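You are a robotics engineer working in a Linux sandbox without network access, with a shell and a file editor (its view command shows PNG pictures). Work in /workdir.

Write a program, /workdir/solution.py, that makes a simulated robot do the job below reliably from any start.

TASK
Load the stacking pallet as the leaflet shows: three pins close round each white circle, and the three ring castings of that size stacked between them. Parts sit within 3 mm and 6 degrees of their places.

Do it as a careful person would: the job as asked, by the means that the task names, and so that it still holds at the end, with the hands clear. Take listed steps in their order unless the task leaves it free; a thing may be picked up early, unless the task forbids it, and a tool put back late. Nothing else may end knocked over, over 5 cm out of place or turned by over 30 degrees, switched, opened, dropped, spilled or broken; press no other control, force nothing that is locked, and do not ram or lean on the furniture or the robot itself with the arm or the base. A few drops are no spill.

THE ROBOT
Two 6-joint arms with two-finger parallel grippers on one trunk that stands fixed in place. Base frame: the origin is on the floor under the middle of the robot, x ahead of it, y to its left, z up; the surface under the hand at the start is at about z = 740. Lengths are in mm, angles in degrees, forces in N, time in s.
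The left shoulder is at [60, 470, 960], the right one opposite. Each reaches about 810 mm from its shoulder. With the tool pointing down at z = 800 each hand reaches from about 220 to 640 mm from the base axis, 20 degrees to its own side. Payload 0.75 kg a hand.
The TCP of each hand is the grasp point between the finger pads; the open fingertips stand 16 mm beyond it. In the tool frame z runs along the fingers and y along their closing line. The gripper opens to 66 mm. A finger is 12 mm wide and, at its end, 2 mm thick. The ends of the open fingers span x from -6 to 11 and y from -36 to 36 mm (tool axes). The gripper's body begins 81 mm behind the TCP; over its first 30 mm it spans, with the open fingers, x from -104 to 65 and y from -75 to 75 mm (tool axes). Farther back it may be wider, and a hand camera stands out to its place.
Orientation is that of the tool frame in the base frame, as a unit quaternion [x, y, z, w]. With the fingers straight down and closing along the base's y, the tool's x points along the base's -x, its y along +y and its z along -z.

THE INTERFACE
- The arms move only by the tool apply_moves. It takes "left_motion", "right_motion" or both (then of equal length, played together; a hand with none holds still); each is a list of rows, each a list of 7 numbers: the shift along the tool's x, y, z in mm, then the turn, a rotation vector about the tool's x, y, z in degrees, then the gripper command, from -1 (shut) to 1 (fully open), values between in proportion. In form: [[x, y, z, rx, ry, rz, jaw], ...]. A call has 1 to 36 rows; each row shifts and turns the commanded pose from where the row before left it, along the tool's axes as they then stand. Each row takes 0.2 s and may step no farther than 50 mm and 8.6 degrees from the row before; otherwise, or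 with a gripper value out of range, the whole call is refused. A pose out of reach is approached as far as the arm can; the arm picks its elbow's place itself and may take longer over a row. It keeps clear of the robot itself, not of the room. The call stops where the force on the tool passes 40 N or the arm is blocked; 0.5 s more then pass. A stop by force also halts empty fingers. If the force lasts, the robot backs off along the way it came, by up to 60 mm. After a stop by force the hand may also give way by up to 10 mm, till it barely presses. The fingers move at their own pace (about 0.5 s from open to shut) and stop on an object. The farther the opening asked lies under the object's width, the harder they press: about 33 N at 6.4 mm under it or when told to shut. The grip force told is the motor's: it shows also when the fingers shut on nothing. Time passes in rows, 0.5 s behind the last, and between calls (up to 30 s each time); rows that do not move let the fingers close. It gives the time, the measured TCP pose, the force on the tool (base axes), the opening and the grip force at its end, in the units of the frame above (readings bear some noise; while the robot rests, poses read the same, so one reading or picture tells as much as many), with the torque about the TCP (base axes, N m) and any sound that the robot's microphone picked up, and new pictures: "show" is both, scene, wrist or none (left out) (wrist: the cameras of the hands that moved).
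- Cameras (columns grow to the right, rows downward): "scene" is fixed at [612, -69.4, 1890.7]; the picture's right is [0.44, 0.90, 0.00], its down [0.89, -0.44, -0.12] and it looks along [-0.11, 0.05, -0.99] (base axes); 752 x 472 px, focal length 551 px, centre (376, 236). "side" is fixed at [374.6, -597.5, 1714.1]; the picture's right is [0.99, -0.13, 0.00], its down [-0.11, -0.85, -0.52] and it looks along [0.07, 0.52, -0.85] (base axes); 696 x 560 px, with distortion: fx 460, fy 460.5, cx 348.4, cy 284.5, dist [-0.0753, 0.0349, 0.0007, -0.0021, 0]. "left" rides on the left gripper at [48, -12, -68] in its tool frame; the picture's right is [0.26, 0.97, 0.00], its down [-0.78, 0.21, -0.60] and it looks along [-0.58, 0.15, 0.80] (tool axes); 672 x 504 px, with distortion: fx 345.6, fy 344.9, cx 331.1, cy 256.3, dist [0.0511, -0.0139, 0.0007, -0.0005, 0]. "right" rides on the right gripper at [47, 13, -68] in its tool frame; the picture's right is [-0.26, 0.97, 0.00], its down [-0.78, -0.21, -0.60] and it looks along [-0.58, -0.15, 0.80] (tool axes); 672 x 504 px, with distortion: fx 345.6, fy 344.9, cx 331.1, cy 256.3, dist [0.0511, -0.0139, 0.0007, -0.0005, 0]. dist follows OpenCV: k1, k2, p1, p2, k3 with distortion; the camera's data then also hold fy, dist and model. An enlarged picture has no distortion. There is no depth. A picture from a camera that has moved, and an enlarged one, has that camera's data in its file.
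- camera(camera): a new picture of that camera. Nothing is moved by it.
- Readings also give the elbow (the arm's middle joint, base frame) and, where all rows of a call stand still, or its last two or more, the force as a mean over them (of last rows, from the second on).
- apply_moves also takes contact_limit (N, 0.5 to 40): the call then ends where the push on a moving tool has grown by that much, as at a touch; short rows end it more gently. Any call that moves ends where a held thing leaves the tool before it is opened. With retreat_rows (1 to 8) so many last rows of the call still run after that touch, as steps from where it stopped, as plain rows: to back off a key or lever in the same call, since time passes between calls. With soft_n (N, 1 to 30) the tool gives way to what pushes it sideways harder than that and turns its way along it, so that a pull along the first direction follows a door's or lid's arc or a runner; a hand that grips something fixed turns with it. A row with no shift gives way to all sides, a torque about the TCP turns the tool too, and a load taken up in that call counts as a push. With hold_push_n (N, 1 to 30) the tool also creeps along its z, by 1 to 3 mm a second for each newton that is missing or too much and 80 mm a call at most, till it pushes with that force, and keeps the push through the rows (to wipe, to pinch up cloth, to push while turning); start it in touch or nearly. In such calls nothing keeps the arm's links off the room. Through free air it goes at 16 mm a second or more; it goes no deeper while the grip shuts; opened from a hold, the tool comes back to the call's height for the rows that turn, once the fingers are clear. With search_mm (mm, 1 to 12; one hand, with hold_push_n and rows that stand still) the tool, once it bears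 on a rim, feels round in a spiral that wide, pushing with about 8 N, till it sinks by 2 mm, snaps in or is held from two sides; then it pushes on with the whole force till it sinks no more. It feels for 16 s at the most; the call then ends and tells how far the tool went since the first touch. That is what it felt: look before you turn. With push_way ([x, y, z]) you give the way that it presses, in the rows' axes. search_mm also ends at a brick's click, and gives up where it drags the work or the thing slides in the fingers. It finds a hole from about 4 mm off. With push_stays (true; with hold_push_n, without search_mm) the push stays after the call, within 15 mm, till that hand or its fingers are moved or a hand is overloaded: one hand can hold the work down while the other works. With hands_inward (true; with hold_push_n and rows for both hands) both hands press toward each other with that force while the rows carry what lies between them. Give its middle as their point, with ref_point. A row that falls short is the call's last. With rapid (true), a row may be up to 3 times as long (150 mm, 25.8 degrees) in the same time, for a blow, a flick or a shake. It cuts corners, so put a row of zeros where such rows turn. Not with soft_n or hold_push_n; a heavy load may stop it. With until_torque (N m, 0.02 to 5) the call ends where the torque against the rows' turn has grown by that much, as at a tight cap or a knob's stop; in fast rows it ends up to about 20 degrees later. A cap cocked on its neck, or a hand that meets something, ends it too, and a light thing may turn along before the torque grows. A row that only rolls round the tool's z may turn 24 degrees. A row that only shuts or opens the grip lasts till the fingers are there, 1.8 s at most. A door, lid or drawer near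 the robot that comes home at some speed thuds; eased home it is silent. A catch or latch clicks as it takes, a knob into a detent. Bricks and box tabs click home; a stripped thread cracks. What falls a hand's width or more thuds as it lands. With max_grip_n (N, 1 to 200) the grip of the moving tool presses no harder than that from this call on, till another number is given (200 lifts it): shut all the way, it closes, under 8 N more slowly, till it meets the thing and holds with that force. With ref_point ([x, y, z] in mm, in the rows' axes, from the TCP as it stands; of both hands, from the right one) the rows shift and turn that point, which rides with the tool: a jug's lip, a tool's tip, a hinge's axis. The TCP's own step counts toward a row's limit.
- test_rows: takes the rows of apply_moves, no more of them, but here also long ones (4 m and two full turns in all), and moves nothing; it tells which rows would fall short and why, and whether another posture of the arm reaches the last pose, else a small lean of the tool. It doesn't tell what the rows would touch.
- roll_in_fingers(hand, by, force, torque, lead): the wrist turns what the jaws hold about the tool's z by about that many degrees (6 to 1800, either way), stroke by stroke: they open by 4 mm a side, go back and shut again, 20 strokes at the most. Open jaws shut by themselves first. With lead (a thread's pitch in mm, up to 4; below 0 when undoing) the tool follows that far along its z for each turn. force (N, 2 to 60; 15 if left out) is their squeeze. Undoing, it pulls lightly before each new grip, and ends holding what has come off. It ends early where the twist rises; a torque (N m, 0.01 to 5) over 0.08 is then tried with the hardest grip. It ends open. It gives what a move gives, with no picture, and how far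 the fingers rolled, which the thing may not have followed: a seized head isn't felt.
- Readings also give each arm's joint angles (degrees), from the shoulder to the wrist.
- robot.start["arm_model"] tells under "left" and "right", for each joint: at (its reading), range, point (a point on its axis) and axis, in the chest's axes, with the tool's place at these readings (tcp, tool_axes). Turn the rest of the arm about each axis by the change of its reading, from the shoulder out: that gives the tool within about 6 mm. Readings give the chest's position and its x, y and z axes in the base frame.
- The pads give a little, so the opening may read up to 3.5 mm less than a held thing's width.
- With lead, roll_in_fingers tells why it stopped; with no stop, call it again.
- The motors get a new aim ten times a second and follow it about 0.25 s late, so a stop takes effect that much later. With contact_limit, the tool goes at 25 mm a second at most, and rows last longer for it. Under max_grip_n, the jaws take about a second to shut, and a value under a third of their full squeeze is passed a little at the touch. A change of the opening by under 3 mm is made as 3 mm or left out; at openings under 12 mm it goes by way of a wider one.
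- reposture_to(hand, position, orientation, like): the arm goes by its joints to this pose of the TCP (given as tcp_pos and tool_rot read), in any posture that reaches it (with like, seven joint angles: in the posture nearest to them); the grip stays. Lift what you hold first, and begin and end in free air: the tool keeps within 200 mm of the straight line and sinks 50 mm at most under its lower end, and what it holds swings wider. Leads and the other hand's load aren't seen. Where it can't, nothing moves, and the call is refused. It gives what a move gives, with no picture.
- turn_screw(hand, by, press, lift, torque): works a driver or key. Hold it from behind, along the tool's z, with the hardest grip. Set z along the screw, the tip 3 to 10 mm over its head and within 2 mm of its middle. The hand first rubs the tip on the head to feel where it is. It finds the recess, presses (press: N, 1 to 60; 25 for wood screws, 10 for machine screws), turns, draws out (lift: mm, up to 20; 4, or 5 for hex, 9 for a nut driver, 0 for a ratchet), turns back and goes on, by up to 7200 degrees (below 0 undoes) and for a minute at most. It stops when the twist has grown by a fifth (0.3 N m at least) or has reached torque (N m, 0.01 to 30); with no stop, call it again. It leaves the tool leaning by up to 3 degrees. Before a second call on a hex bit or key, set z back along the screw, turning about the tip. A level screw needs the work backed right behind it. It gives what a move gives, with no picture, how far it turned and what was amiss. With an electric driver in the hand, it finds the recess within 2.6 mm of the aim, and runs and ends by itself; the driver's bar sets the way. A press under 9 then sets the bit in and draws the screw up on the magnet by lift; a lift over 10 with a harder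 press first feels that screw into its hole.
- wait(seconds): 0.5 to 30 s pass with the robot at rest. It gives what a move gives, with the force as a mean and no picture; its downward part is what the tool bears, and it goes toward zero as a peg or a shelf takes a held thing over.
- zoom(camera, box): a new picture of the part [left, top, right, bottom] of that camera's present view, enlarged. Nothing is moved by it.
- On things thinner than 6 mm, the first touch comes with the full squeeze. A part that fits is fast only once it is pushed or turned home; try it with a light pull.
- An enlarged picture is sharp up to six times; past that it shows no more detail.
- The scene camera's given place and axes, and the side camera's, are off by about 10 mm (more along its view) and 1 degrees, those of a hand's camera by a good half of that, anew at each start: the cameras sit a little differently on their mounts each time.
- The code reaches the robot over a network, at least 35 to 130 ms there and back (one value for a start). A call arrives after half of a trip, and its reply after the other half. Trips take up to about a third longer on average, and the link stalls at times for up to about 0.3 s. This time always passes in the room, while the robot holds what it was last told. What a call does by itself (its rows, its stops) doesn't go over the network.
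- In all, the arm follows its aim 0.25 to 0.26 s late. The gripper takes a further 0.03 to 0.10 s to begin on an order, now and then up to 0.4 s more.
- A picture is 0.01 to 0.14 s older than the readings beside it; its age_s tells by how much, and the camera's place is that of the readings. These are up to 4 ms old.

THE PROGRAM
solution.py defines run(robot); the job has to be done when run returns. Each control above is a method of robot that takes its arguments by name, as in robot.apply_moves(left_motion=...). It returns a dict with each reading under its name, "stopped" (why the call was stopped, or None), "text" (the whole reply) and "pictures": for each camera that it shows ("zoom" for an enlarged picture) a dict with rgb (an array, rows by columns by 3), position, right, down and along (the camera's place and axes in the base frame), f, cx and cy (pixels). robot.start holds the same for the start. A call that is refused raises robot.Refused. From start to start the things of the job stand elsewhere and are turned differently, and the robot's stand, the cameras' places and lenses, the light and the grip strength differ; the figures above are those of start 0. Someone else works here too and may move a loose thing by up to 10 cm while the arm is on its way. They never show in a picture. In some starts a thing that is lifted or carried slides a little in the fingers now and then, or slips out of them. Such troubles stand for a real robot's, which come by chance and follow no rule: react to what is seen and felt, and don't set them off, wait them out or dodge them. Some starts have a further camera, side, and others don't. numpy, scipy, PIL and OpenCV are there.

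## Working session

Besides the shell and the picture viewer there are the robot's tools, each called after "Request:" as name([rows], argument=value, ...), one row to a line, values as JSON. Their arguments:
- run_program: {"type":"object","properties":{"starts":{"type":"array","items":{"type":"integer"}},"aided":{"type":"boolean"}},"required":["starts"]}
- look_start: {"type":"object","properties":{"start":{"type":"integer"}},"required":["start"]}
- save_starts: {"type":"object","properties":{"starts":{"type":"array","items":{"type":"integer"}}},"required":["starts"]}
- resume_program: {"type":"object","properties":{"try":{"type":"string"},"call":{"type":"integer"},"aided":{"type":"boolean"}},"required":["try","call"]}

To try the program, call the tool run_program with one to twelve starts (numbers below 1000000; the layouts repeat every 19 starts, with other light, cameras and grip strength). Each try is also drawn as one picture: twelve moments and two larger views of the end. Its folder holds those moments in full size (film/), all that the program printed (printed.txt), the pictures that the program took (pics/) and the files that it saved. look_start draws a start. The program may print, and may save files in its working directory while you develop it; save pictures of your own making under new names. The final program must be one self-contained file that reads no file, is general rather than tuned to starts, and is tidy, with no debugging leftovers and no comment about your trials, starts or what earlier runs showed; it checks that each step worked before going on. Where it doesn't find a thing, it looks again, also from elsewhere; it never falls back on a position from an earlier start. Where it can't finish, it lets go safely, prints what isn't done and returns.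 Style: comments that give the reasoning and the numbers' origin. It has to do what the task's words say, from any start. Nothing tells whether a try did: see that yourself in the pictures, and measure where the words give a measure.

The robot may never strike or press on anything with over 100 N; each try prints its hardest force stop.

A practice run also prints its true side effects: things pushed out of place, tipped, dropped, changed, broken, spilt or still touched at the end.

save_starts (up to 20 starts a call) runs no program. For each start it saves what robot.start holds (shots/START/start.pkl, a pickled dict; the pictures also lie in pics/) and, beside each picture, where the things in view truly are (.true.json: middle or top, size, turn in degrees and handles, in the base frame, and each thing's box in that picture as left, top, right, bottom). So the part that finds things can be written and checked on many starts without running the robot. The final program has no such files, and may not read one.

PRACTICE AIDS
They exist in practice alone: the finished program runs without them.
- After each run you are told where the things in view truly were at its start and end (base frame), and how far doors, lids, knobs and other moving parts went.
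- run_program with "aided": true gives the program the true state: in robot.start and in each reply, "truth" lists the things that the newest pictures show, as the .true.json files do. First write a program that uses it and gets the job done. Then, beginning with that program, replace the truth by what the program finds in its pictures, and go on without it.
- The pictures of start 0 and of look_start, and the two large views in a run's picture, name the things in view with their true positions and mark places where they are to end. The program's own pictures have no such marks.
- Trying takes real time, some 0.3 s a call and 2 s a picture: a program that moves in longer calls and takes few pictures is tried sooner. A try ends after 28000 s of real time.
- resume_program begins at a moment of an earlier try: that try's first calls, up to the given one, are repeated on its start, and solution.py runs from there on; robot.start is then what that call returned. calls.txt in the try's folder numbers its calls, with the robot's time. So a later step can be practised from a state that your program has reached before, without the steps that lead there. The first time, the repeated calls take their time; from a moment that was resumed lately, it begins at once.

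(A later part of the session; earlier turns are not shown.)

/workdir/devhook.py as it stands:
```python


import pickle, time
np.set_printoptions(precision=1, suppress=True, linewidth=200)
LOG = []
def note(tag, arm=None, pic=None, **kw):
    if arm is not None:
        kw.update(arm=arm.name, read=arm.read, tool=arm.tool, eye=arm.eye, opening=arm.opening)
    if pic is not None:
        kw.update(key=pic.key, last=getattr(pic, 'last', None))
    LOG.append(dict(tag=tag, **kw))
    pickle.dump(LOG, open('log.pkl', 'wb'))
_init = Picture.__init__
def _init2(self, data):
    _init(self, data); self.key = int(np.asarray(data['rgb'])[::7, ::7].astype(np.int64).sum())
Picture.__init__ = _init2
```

```bash
cd /workdir && cat mk.sh && wc -l vis.py arm.py plan.py job.py devhook.py && cat vis.py
```

```text
cd /workdir; cat vis.py arm.py plan.py job.py devhook.py > solution.py; python3 -c "import solution"
  696 vis.py
  299 arm.py
  135 plan.py
  514 job.py
   16 devhook.py
 1660 total
import copy
from collections import namedtuple
from functools import lru_cache

import cv2
import numpy as np
from scipy.spatial import ConvexHull
from scipy.spatial.transform import Rotation

# ----------------------------------------------------------------------------
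# Geometry. Lengths are mm, poses are 4 x 4 matrices.
# ----------------------------------------------------------------------------

X, Y, Z = np.eye(3)


def rot(vector):
    return cv2.Rodrigues(np.asarray(vector, float))[0]


def rotvec(matrix):
    return Rotation.from_matrix(matrix).as_rotvec()


def pose(R, p):
    T = np.eye(4)
    T[:3, :3], T[:3, 3] = R, p
    return T


def shift(p):
    return pose(np.eye(3), p)


def flat_pose(x, y, z, yaw=0.0):
    return pose(rot(Z * yaw), [x, y, z])


def twist(x):
    return pose(rot(x[:3]), x[3:])


def inv(T):
    return pose(T[:3, :3].T, -T[:3, :3].T @ T[:3, 3])


def apply(T, points):
    return np.asarray(points, float) @ T[:3, :3].T + T[:3, 3]


def norm(v):
    return np.linalg.norm(v, axis=-1)


def wrap(angle):
    return (angle + np.pi) % (2 * np.pi) - np.pi


def turn_onto(a, b):
    """The smallest rotation that takes unit vector a to unit vector b."""
    axis = np.cross(a, b)
    return rot(axis / max(norm(axis), 1e-12) * np.arctan2(norm(axis), a @ b))


def difference(A, B):
    """The small turn and shift, in A's frame, that lead from pose A to pose B."""
    D = inv(A) @ B
    return np.r_[rotvec(D[:3, :3]), D[:3, 3]]


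def adjoint(T):
    """Carries a small turn and shift from the frame T into the frame that T is given in."""
    R, p = T[:3, :3], T[:3, 3]
    return np.block([[R, np.zeros((3, 3))], [np.cross(p, R.T).T, R]])


def spread(degrees, mm):
    """A pose's covariance from its standard errors, one for all axes or one for each."""
    return np.diag(np.r_[np.radians(degrees) * np.ones(3), mm * np.ones(3)] ** 2)


def carried(T, covariance):
    return adjoint(T) @ covariance @ adjoint(T).T


def hull_of(points):
    return points[ConvexHull(points).vertices]


def around(radius, degrees):
    a = np.radians(np.asarray(degrees, float))
    return np.stack([radius * np.cos(a), radius * np.sin(a), 0 * a], -1)


# ----------------------------------------------------------------------------
# The parts' shapes, measured in enlarged pictures. Every part's frame has its
# origin in the middle of its top face, with z up.
# ----------------------------------------------------------------------------

TABLE_Z = 740.0

RING_R = (42.0, 36.0, 30.0)  # large, medium, small: circles 1, 2, 3
BORE_R = (27.0, 23.0, 19.0)
RING_H, RING_CHAMFER = 16.0, 1.15

# Pallet: y runs from circle 3 to circle 1. Six holes lie round each circle; the
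# three close ones take the pins and leave a ring 1.2 mm of play.
PALLET_H = 24.0
PALLET_BOX = np.array([[-75.0, -173.0], [75.0, 186.0]])
CIRCLES = np.array([[0.0, 118.0, 0.0], [0.0, 0.0, 0.0], [0.0, -109.0, 0.0]])
PIN_HOLES = np.array([c + around(r + 8.2, [0, 120, -120]) for c, r in zip(CIRCLES, RING_R)])
SPARE_HOLES = np.array([c + around(r + 17.2, [180, 60, -60]) for c, r in zip(CIRCLES, RING_R)])
HOLES = np.concatenate([PIN_HOLES.reshape(-1, 3), SPARE_HOLES.reshape(-1, 3)])
HOLE_R = 6.15  # outer edge of the chamfer
LINE_WIDTH = 2.5  # the white circle; its outer edge is the ring's

# The leaflet is A3 and leans back on a stand.
LEAFLET_HALF, LEAFLET_SLOPE = 212.0, np.radians(60)

# The block that holds the pins in a 3 x 3 grid.
BLOCK_HALF, BLOCK_H = 62.0, 22.0
BLOCK_BOX = np.outer([-1, 1], [BLOCK_HALF] * 2)
BLOCK_HOLES = np.array([[x, y, 0.0] for x in (-44, 0, 44) for y in (-44, 0, 44)])

PIN_R, PIN_LENGTH, PIN_ABOVE = 7.0, 71.0, 55.0  # PIN_ABOVE: what stands out of a hole
PIN_TOP_R, PIN_CONE, SPIGOT_R, SPIGOT_LENGTH = 3.85, 8.0, 5.0, PIN_LENGTH - PIN_ABOVE
PINS_TOP_Z = TABLE_Z + PALLET_H + PIN_ABOVE

# Three straight edges that outline a finger for the hand's camera: tool frame,
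# with y counted from the gripping face.
FINGER_EDGES = np.array([[[8.82, 1.81, 16], [16.15, 17.26, -20]],
                         [[-0.97, 0.0, 16], [8.82, 0.0, 16]],
                         [[-13.82, 3.44, -20], [-0.97, 0.0, 16]]])


# ----------------------------------------------------------------------------
# Pictures, and laying a part's outline over one.
# ----------------------------------------------------------------------------

class Picture:
    def __init__(self, data):
        rgb = cv2.GaussianBlur(np.asarray(data["rgb"], np.float32), (0, 0), 0.7)
        self.rgb = rgb
        # Logarithms and ratios, so that shade and exposure matter little.
        self.light = np.log(rgb.mean(2) + 10)
        self.green = np.log(rgb[..., 1] + 10) - np.log(rgb[..., 0] + 10)
        self.blue = np.log(rgb[..., 2] + 10) - self.light
        self.size = np.array(self.light.shape[::-1])
        self.f = np.array([data["f"], data.get("fy", data["f"])], float)
        self.c = np.array([data["cx"], data["cy"]], float) - 0.5
        self.dist = np.array(data.get("dist", np.zeros(5)), float)
        axes = np.column_stack([data["right"], data["down"], data["along"]])
        self.pose = pose(Rotation.from_matrix(axes).as_matrix(), data["position"])
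        self.free = np.ones(self.light.shape, np.uint8)  # 0 where something is known to be in the way

    def copy(self):
        twin = copy.copy(self)
        twin.free = self.free.copy()
        return twin

    def project(self, points):
        depth = np.maximum(points[..., 2], 1e-3)
        x, y = np.clip(points[..., 0] / depth, -3, 3), np.clip(points[..., 1] / depth, -3, 3)
        k1, k2, p1, p2 = self.dist[:4]
        r2 = np.minimum(x * x + y * y, 2.0)
        k = 1 + k1 * r2 + k2 * r2 * r2
        u = x * k + 2 * p1 * x * y + p2 * (r2 + 2 * x * x)
        v = y * k + 2 * p2 * x * y + p1 * (r2 + 2 * y * y)
        return np.where(points[..., 2:] > 1, np.stack([u, v], -1) * self.f + self.c, -999.0)

    def rays(self, pixels):
        K = np.array([[self.f[0], 0, self.c[0]], [0, self.f[1], self.c[1]], [0, 0, 1]])
        xy = cv2.undistortPoints(np.asarray(pixels, float).reshape(-1, 1, 2), K, self.dist)[:, 0]
        rays = np.column_stack([xy, np.ones(len(xy))])
        return rays / norm(rays)[:, None]

    def visible(self, pixels, margin=3):
        inside = np.all((pixels >= margin) & (pixels <= self.size - 1 - margin), axis=-1)
        at = np.clip(np.round(pixels), 0, self.size - 1).astype(int)
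        return inside & (self.free[at[..., 1], at[..., 0]] > 0)

    def hide(self, points, grow=4):
        """Rule out what the hull of these points (camera frame) covers."""
        points = points[points[:, 2] > 5]
        if len(points) > 2:
            hull = cv2.convexHull(np.round(self.project(points)).astype(np.int32))
            cv2.fillConvexPoly(self.free, hull, 0)
            cv2.polylines(self.free, [hull], True, 0, 2 * grow)

    def sample(self, image, pixels):
        pixels = pixels.astype(np.float32)
        return cv2.remap(image, pixels[..., 0], pixels[..., 1], cv2.INTER_LINEAR, borderMode=cv2.BORDER_REPLICATE)

    def plan_view(self, T, xs, ys):
        """The pixels that show a grid on the plane z = 0 of the frame T (to camera), and which are seen."""
        grid = np.stack([*np.meshgrid(xs, ys, indexing="ij"), np.zeros((len(xs), len(ys)))], -1)
        pixels = self.project(apply(T, grid))
        return pixels, self.visible(pixels, 1)


# An outline is three arrays: points, the direction out of the part at each, and the direction along the edge.

def circle_outline(centre, radius, n):
    degrees = (np.arange(n) + 0.5) * 360 / n
    return np.asarray(centre) + around(radius, degrees), around(1, degrees), around(1, degrees + 90)


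def line_outline(a, b, out, n):
    a, b = np.asarray(a, float), np.asarray(b, float)
    points = a + np.outer((np.arange(n) + 1) / (n + 1), b - a)
    return points, np.tile(np.asarray(out, float), (n, 1)), np.tile((b - a) / norm(b - a), (n, 1))


def join(parts):
    return [np.concatenate(x) for x in zip(*parts)]


def select(outline, keep):
    return [x[keep] for x in outline]


def outline_pixels(pic, T, outline):
    """Where the outline lies in the picture, its outward normals there, and the pixels per mm across it."""
    points, out, along = outline
    uv = pic.project(apply(T, points))
    t = pic.project(apply(T, points + 0.1 * along)) - uv
    normals = np.stack([t[:, 1], -t[:, 0]], 1) / np.maximum(norm(t), 1e-9)[:, None]
    per_mm = np.sum((pic.project(apply(T, points + 0.1 * out)) - uv) * normals, 1) * 10
    return uv, normals * np.where(per_mm < 0, -1, 1)[:, None], np.abs(per_mm)


def search_across(pic, T, outline, reach, response, least, weight=1.0):
    """Look up to `reach` pixels to both sides of each point for the peak of response(read, per_mm).

    read(image, d) gives the image d pixels outward of every place looked at.
    Returns the points, the pixels found, the normals and weights (0: nothing found).
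    """
    uv, normals, per_mm = outline_pixels(pic, T, outline)
    if len(uv) == 0:
        return outline[0], uv, normals, np.zeros(0)
    offsets = np.arange(-reach, reach + 0.1, 0.5)

    def read(image, d):
        return pic.sample(image, uv[:, None] + normals[:, None] * (offsets + d)[..., None])

    values = response(read, per_mm[:, None])
    values = values * pic.visible(uv[:, None] + normals[:, None] * offsets[:, None])
    k = np.clip(values.argmax(1), 1, len(offsets) - 2)
    a, b, c = (values[np.arange(len(k)), k + j] for j in (-1, 0, 1))
    at = offsets[k] + 0.5 * np.clip(0.5 * (a - c) / np.minimum(a - 2 * b + c, -1e-9), -0.5, 0.5)
    found = (b >= np.maximum(a, c)) & (b > least) & (a != 0) & (c != 0) & pic.visible(uv)
    return outline[0], uv + normals * at[:, None], normals, found * weight


def rise(image):
    """The response to an edge where the image is higher outside the part."""
    return lambda read, per_mm: read(image, 1.0) - read(image, -1.0)


def any_edge(pic):
    """The response to an edge of either sign, in brightness or in colour."""
    def response(read, per_mm):
        steps = [weight * rise(image)(read, per_mm) for image, weight in ((pic.light, 1), (pic.green, 1.5), (pic.blue, 1.5))]
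        return np.sqrt(np.sum(np.square(steps), 0))
    return response


def solve_pose(pic, T, matches, prior, doubt, scale, rounds=4):
    """The pose (part to camera) that lays points on their pixels, held toward `prior`.

    doubt: covariance of the prior (three angles, three lengths, in the part's frame).
    Misses beyond `scale` pixels count little. Returns the pose, each point's miss and the pose's covariance.
    """
    points, found, normals, weight = matches
    stiffness = np.linalg.inv(doubt)

    def misses(U):
        return np.sum((pic.project(apply(U, points)) - found) * normals, 1)

    for _ in range(rounds):
        r = misses(T)
        J = np.column_stack([(misses(T @ twist(s)) - r) / s.sum() for s in np.diag([1e-4] * 3 + [1e-2] * 3)])
        w = weight / (1 + (r / scale) ** 2) ** 2
        covariance = np.linalg.inv(J.T @ (J * w[:, None]) + stiffness)
        T = T @ twist(-covariance @ (J.T @ (w * r) + stiffness @ difference(prior, T)))
    return T, misses(T), covariance


def likeliest(pic, T, outline, moves, response, full):
    """Of the poses T @ move, the one that lays most of the outline on edges; `full` is a clear edge's response."""
    normals, per_mm = outline_pixels(pic, T, outline)[1:]
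    poses = T @ moves
    uv = pic.project(outline[0] @ poses[:, :3, :3].transpose(0, 2, 1) + poses[:, None, :3, 3])
    values = response(lambda image, d: pic.sample(image, uv + 2 * d * normals), per_mm)
    return poses[np.argmax(np.sum(np.clip(values, 0, full) * pic.visible(uv), 1))]


Fit = namedtuple("Fit", "pose hits share covariance")


def fit_outline(pic, T, search, prior, doubt, reaches):
    """Search and solve in turns with a shrinking reach; count the points in sight that end on an edge."""
    for reach in reaches:
        matches = search(T, reach)
        T, r, covariance = solve_pose(pic, T, matches, prior, doubt, reach / 3)
    pic.last = (T, matches, r)  # DEV
    hits = int(np.sum((matches[3] > 0) & (np.abs(r) < 1.2)))
    return Fit(T, hits, hits / max(pic.visible(pic.project(apply(T, matches[0]))).sum(), 1), covariance)


# ----------------------------------------------------------------------------
# The fingers
# ----------------------------------------------------------------------------

def finger_outline(opening):
    lines = []
    for side in (1, -1):
        for edge, out, n in zip(FINGER_EDGES, (Y + Z, -Y, -Y), (16, 6, 16)):
            a, b = (edge + Y * opening / 2) * [1, side, 1]
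            lines.append(line_outline(a, b, out * [1, side, 1], n))
    return join(lines)


def find_fingers(pic, opening, given):
    """Where the tool truly is for the hand's camera, from the black fingers' outline."""
    outline = finger_outline(opening)
    normals = outline_pixels(pic, given, outline)[1]
    # The mount is off by some 4 mm, and by more along the view: search four times as far.
    grid = np.stack(np.meshgrid(np.arange(-16, 16.1), np.arange(-16, 16.1), np.arange(-26, 26.1, 2)), -1).reshape(-1, 3)
    uv = pic.project(apply(given, outline[0])[None] + grid[:, None])
    step = pic.sample(pic.light, uv + 4 * normals) - pic.sample(pic.light, uv - 4 * normals)
    score = np.clip(step, -0.2, 0.5).sum(1)
    T = shift(grid[score >= score.max() - 0.5].mean(0)) @ given
    gray = np.exp(pic.light)
    return fit_outline(pic, T, lambda T, reach: search_across(pic, T, outline, reach, rise(gray), 8.0),
                       given, carried(inv(given), spread(0.7, 10.0)), (12, 6, 3))


def finger_shape(opening, side, heights=(16, -20, -45)):
    """Corners of a finger's cross-sections (tool frame). It is a wedge that stops growing 61 mm from its end."""
    corners = []
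    for z in heights:
        run = min(16 - z, 61) / 36
        for x in (8.8 + 7.4 * run, -1.0 - 12.9 * run):
            corners += [[x, side * (opening / 2 + y), z] for y in (3.0 * run, min(1.8 + 15.5 * run, 27))]
    return np.array(corners)


def hide_fingers(pic, eye, opening):
    for side in (1, -1):
        pic.hide(apply(eye, finger_shape(opening, side)))
        pic.hide(apply(eye, [[x, side * (opening / 2 + y), z] for x in (-25, 28) for y in (3, 28) for z in (-42, -55)]))


# ----------------------------------------------------------------------------
# The pallet
# ----------------------------------------------------------------------------

def best_placing(image, stamps):
    """Slide each stamp (odd size) over the image: (score, row, column, stamp number) of the best fit."""
    best = (-np.inf,)
    for n, stamp in enumerate(stamps):
        score = cv2.filter2D(image, -1, stamp.astype(np.float32), borderType=cv2.BORDER_CONSTANT)
< truncated lines 372-427 >
...cos(gate)]:
            T = pose(turn_onto(way, ray), 0) @ prior
            for reach in (9.0, 6.0, 3.0):
                points = apply(T, holes)
                per_mm = pic.f[0] / np.maximum(points[:, 2], 1)
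                gap = norm(pic.project(points)[:, None] - spots[:, :2]) / per_mm[:, None]
                gap[np.abs(np.log(spots[:, 2] / (2 * HOLE_R * per_mm[:, None]))) > 0.6] = np.inf
                near = gap.min(1) < reach
                if near.sum() < 3:
                    break
                matches = (np.repeat(holes, 2, 0), np.repeat(spots[gap.argmin(1), :2], 2, 0), both_ways, np.repeat(near / 2, 2))
                T, r, _ = solve_pose(pic, T, matches, prior, doubt, 3 * reach, rounds=2)
            else:
                d = difference(prior, T)
                score = np.sum(near / (1 + (norm(r.reshape(-1, 2)) / per_mm) ** 2)) - 0.05 * d @ np.linalg.solve(doubt, d)
                if score > best_score:
                    best, best_score = T, score
    return best


def white_line(pic):
    def response(read, per_mm):
        half = LINE_WIDTH / 2 * per_mm + 1.0
        middle = (read(pic.light, 0.0) + read(pic.light, half / 2) + read(pic.light, -half / 2)) / 3
        a, b = read(pic.light, half + 1), read(pic.light, -half - 1)
        return middle - (a + b) / 2 - 0.5 * np.maximum(np.abs(a - b) - 0.06, 0) * 2
    return response


def fit_pallet(pic, T, prior, doubt, holes, reaches=(6, 3, 2)):
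    """Refine the pallet's pose (to camera) on its white circles and the rims of these holes."""
    circles = join([circle_outline(c, r - LINE_WIDTH / 2, 72) for c, r in zip(CIRCLES, RING_R)])
    rims = join([circle_outline(h, HOLE_R, 20) for h in holes])
    # The far half of a chamfer faces the camera and may be as light as the top: there the dark begins 1 mm lower and farther in.
    sight = rims[0] - inv(T)[:3, 3]
    facing = np.sum(sight * rims[1], 1) / norm(sight)
    rims[0] = rims[0] - np.outer(facing > 0, Z) - rims[1] * (facing > 0)[:, None]
    weight = np.where(facing < -0.15, 0.5, 0.1)

    def search(T, reach):
        return join([search_across(pic, T, circles, reach, white_line(pic), 0.03),
                     search_across(pic, T, rims, reach, rise(pic.light), 0.12, weight)])

    return fit_outline(pic, T, search, prior, doubt, reaches)


# ----------------------------------------------------------------------------
# Loose things on the green mat
# ----------------------------------------------------------------------------

def mat_map(pic, pixels, seen):
    """+1 where the plan view shows something other than the mat, -1 on the mat, 0 where unseen."""
    green = pic.sample(pic.green, pixels)
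    # The mat is the greenest thing about, by 0.25 to 0.45; its level changes with the light, so take it from nearby.
    smooth = cv2.blur(np.where(seen, green, -1).astype(np.float32), (5, 5))
    mat = cv2.blur(cv2.dilate(smooth, np.ones((71, 71), np.uint8)), (21, 21))
    return (np.clip((mat - 0.19 - green) / 0.07, -1, 1) * seen).astype(np.float32)


def stamp_grid(half, step):
    line = np.arange(-int(half / step), int(half / step) + 1) * step
    return np.stack(np.meshgrid(line, line, indexing="ij"), -1)


def find_leaflet(pic, camera):
    """The middle of the foot of the leaflet's stand, with x away from the robot; None if it isn't seen."""
    step = 4.0
    xs, ys = np.arange(560, 1000, step), np.arange(-500, 500, step)
    pixels, seen = pic.plan_view(inv(camera) @ shift(Z * TABLE_Z), xs, ys)
    pale = pic.sample(pic.rgb.min(2), pixels) * seen
    white = cv2.morphologyEx((pale > 0.75 * np.percentile(pale, 99)).astype(np.uint8), cv2.MORPH_CLOSE, np.ones((3, 3), np.uint8))
    white = cv2.morphologyEx(white, cv2.MORPH_OPEN, np.ones((2, 2), np.uint8))
    for contour in sorted(cv2.findContours(white, cv2.RETR_EXTERNAL, cv2.CHAIN_APPROX_NONE)[0], key=cv2.contourArea)[-1:]:
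        corners = cv2.approxPolyDP(cv2.convexHull(contour), 3, True)[:, 0, ::-1] * step + [xs[0], ys[0]]
        sides = [(a, b) for a, b in zip(corners, np.roll(corners, 1, 0)) if abs(b[1] - a[1]) > 300]
        for a, b in sorted(sides, key=lambda side: side[0][0] + side[1][0])[:1]:
            return flat_pose(*(a + b) / 2, TABLE_Z, -np.arctan((b[0] - a[0]) / (b[1] - a[1])))
    return None


def block_outline(eye_point):
    """The block's edges against the mat as seen from this point: the foot of a side that shows, else its top."""
    lines = []
    for out in around(1, [0, 90, 180, 270]):
        along = np.cross(Z, out) * (BLOCK_HALF - 5)
        middle = out * BLOCK_HALF - Z * BLOCK_H * (eye_point @ out > BLOCK_HALF)
        lines.append(line_outline(middle - along, middle + along, out, 30))
    return join(lines)


def find_block(pic, camera, centre, reach, pallet):
    """The block's rough pose within `reach` of centre, as a wooden square with mat round it; and how well it fits."""
    step, z = 2.0, TABLE_Z + BLOCK_H / 2
    xs, ys = (np.arange(c - reach - 90, c + reach + 90, step) for c in centre[:2])
    pixels, seen = pic.plan_view(inv(camera) @ shift(Z * z), xs, ys)
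    grid = np.stack([*np.meshgrid(xs, ys, indexing="ij"), np.full(seen.shape, z)], -1)
    seen = seen & (box_gap(apply(inv(pallet), grid)[..., :2], PALLET_BOX) > 8)
    other = mat_map(pic, pixels, seen)
    # The robot and its plate aren't green either, but they are darker than the mat.
    light = pic.sample(pic.light, pixels)
    if np.any(other < 0):
        other[(other > 0) & (light < np.median(light[other < 0]) - 0.25)] = 0
    yaws = np.radians(np.arange(-45, 45, 2.0))
    stamps = []
    for yaw in yaws:
        d = np.abs(stamp_grid(116, step) @ rot(Z * yaw)[:2, :2]).max(-1) - BLOCK_HALF
        stamps.append(np.where(d < 0, np.where(d > -20, 1.0, 0.3), -1.0 * (d < 18)))
    score, i, j, n = best_placing(other, stamps)
    return flat_pose(xs[i], ys[j], TABLE_Z + BLOCK_H, yaws[n]), score / np.abs(stamps[n]).sum()


def box_gap(xy, box):
    return norm(np.maximum(np.maximum(box[0] - xy, xy - box[1]), 0))


def fit_block(pic, T, prior, doubt, reaches):
    def search(T, reach):
        return search_across(pic, T, block_outline(inv(T)[:3, 3]), reach, rise(pic.green), 0.06)

    return fit_outline(pic, T, search, prior, doubt, reaches)


def ring_outline(size, eye_point, n=60):
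    """A ring's edges against what lies behind it, as seen from this point (above it) of its frame."""
    parts = []
    for radius, sign, count in ((RING_R[size], 1, n), (BORE_R[size], -1, n * 2 // 3)):
        radial, _, along = circle_outline([0, 0, 0], 1.0, count)
        # The wall's corners from the top down; the edge is the corner that reaches farthest out in the view.
        radii, heights = radius - sign * RING_CHAMFER * np.array([1, 0, 0, 1]), np.array([0, -RING_CHAMFER, RING_CHAMFER - RING_H, -RING_H])
        reach = sign * (radii - (radial @ eye_point)[:, None]) / np.maximum(eye_point[2] - heights, 1)
        corner = reach.argmax(1)
        points = radial * radii[corner, None] + np.outer(heights[corner], Z)
        # Out of the metal, square to the line of sight.
        out = np.cross(along, points - eye_point)
        out *= (np.sign(np.sum(out * (points - radial * (radius - 6 * sign) + Z * RING_H / 2), 1)) / norm(out))[:, None]
        keep = np.ones(count, bool)
        if sign < 0:
            # An edge of the bore counts only where the line of sight passes the bore's other end too.
            sight = points - eye_point
            other_end = eye_point + sight * ((heights[np.where(corner > 1, 1, 2)] - eye_point[2]) / sight[:, 2])[:, None]
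            keep = norm(other_end[:, :2]) < radius - 1
        parts.append(select([points, out, along], keep))
    distance = norm(eye_point[:2])
    if distance > 1.2 * RING_R[size]:
        bearing, spread_out = np.degrees([np.arctan2(eye_point[1], eye_point[0]), np.arccos(RING_R[size] / distance)])
        parts += [line_outline(out * RING_R[size] - Z, out * RING_R[size] + Z * (1 - RING_H), out, 4)
                  for out in around(1, [bearing - spread_out, bearing + spread_out])]
    return join(parts)


def fit_ring(pic, T, size, prior, doubt, reaches, on_mat=True):
    """Refine a ring's pose (to camera): against the green mat, or against anything."""
    response = rise(pic.green) if on_mat else ring_edge(pic)

    def search(T, reach):
        return search_across(pic, T, ring_outline(size, inv(T)[:3, 3]), reach, response, 0.06)

    return fit_outline(pic, T, search, prior, doubt, reaches)


def ring_edge(pic):
    """The response to the edge of a dark grey casting: what lies behind it is lighter, or greener."""
    return lambda read, per_mm: np.maximum(rise(pic.light)(read, per_mm), 1.5 * rise(pic.green)(read, per_mm))


def find_held_ring(pic, eye, size, hold):
    """The pose (to camera) of the ring in the fingers. It may have slid, swung or tipped about the pads."""
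    prior = eye @ inv(hold)
    pads = shift(apply(hold, GRIP_POINT))
    # Sliding along the pads and swinging about the vertical both move it along the fingers' heading.
    moves = np.array([pads @ shift([x, 0, z]) @ twist(np.radians([droop, pitch, 0, 0, 0, 0])) @ inv(pads)
                      for x in np.arange(-9, 9.1, 1.5) for z in np.arange(-7.5, 3.1, 1.5)
                      for droop in (-8, -4, 0, 4, 8) for pitch in (-5, 0, 5)])
    T = likeliest(pic, prior, ring_outline(size, inv(prior)[:3, 3]), moves, ring_edge(pic), 0.3)
    return fit_ring(pic, T, size, prior, carried(pads, spread(np.array([4, 4, 0.1]), np.array([5, 1.5, 3]))), (10, 5, 3, 2), False)


def ring_rims(size, eye_point, n=48):
    """The lower edges of a ring's top chamfers, outside and in the bore; they show on a stack, too."""
    outer, inner = circle_outline(-Z * RING_CHAMFER, RING_R[size], n), circle_outline(-Z * RING_CHAMFER, BORE_R[size], n)
    return join([outer, select(inner, np.sum((eye_point - inner[0]) * inner[1], 1) < 0)])


def find_stacked_ring(pic, prior, size):
    """The pose (to camera) of a stack's top ring, near where it should be."""
    outline = ring_rims(size, inv(prior)[:3, 3])
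    return fit_outline(pic, prior, lambda T, reach: search_across(pic, T, outline, reach, any_edge(pic), 0.03),
                       prior, spread(np.array([2, 2, 0.1]), np.array([1.5, 1.5, 1.5])), (8, 5, 3, 2.5))


def ring_candidates(pic, camera, xs, ys, size):
    """Places where a ring of this size may lie, the likeliest first."""
    step, radius, bore = xs[1] - xs[0], RING_R[size], BORE_R[size]
    pixels, seen = pic.plan_view(inv(camera) @ shift(Z * (TABLE_Z + RING_H / 2)), xs, ys)
    d = norm(stamp_grid(radius + 18, step))
    zones = [np.abs(d - (radius + bore) / 2) < 5, d < bore - 7, np.abs(d - radius - 11) < 5]
    stamp = sum(zone * share / zone.sum() for zone, share in zip(zones, (0.5, -0.25, -0.25)))
    score = cv2.filter2D(mat_map(pic, pixels, seen), -1, stamp.astype(np.float32), borderType=cv2.BORDER_CONSTANT)
    peak = np.argwhere((score >= cv2.dilate(score, np.ones((15, 15), np.uint8))) & (score > 0.3))
    found = []
    for i, j in sorted(peak.tolist(), key=lambda ij: -score[ij[0], ij[1]]):
        if all(np.hypot(xs[i] - T[0, 3], ys[j] - T[1, 3]) > 20 for T in found):
            found.append(flat_pose(xs[i], ys[j], TABLE_Z + RING_H))
    return found


def find_rings(pic, camera):
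    """All rings that lie on the mat in a far view, as (size, middle of the top face)."""
    xs, ys = np.arange(200, 950, 2.0), np.arange(-750, 750, 2.0)
    fits = []
    for size in range(3):
        for guess in ring_candidates(pic, camera, xs, ys, size):
            prior = inv(camera) @ guess
            fit = fit_ring(pic, prior, size, prior, spread(0.05, np.array([5, 5, 1])), (3, 2, 1.5))
            if fit.share > 0.7 and fit.hits > 45:
                fits.append((fit.share, size, (camera @ fit.pose)[:3, 3]))
    rings = []
    for _, size, p in sorted(fits, key=lambda fit: -fit[0]):
        if all(norm(p - q) > 40 for _, q in rings):
            rings.append((size, p))
    return rings


# ----------------------------------------------------------------------------
# Pins
# ----------------------------------------------------------------------------

def pin_outline(eye_point, spigot=True):
    """A pin's silhouette as seen from this point of its frame; without the spigot if that is in a hole."""
    bearing, distance = np.degrees(np.arctan2(eye_point[1], eye_point[0])), norm(eye_point[:2])
    stretches = [(0, PIN_TOP_R, -PIN_CONE, PIN_R, 5), (-PIN_CONE, PIN_R, -PIN_ABOVE, PIN_R, 20)]
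    rims = [(0, PIN_TOP_R, Z, (-1) ** (eye_point[2] > 0), np.arange(-60, 61, 20)),
            (-PIN_ABOVE, PIN_R, -Z, (-1) ** (eye_point[2] < -PIN_ABOVE), np.array([-80, -65, -50, 50, 65, 80]))]
    if spigot:
        stretches.append((-PIN_ABOVE - 3, SPIGOT_R, -PIN_LENGTH, SPIGOT_R, 6))
        rims.append((-PIN_LENGTH, SPIGOT_R, -Z, (-1) ** (eye_point[2] < -PIN_LENGTH), np.arange(-60, 61, 15)))
    parts = []
    for z0, r0, z1, r1, n in stretches:
        cosine = (r0 + (r1 - r0) * (eye_point[2] - z0) / (z1 - z0)) / distance
        if abs(cosine) < 1:
            for out in around(1, bearing + np.degrees(np.arccos(cosine)) * np.array([1, -1])):
                parts.append(line_outline(out * r0 + Z * z0, out * r1 + Z * z1, out, n))
    for z, radius, _, near, degrees in rims:
        degrees = bearing + degrees + 180 * (near < 0)
        parts.append((around(radius, degrees) + Z * z, around(1, degrees), around(1, degrees + 90)))
    return join(parts)


def fit_pin(pic, T, prior, doubt, reaches, spigot=True):
    """Refine a pin's pose (to camera). It mirrors what is round it, so its edges may be of any sign."""
    def search(T, reach):
        return search_across(pic, T, pin_outline(inv(T)[:3, 3], spigot), reach, any_edge(pic), 0.025)

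    return fit_outline(pic, T, search, prior, doubt, reaches)


GRIP_POINT = np.array([4.0, 0.0, 11.0])  # the middle of the pads (tool frame)


def in_middle_plane(held):
    """A pin's pose (tool frame) as the closed fingers make it: in their middle plane."""
    axis = held[:3, 2] * [1, 0, 1] / norm(held[::2, 2])
    return pose(np.column_stack([np.cross(Y, axis), Y, axis]), held[:3, 3] * [1, 0, 1])


def find_held_pin(pic, eye, hold):
    """The pose (to camera) of the pin in the fingers.

    It may have turned about the pads. A slide along its axis looks much the same from the camera,
    so that is left to be felt when the pin touches the pallet.
    """
    held = in_middle_plane(inv(hold))
    pads = shift(Z * apply(inv(held), GRIP_POINT)[2])
    turns = np.array([pads @ pose(rot(Y * turn), 0) @ inv(pads) for turn in np.radians(np.arange(-16, 16.1, 0.5))])
    prior = eye @ held
    outline = pin_outline(inv(prior)[:3, 3])
    T = likeliest(pic, prior, select(outline, outline[0][:, 2] < -40), turns, any_edge(pic), 0.15)
    return fit_pin(pic, T, prior, carried(pads, spread(np.array([1.0, 6, 0.1]), np.array([0.7, 0.4, 0.5]))), (5, 3, 2.5))
```

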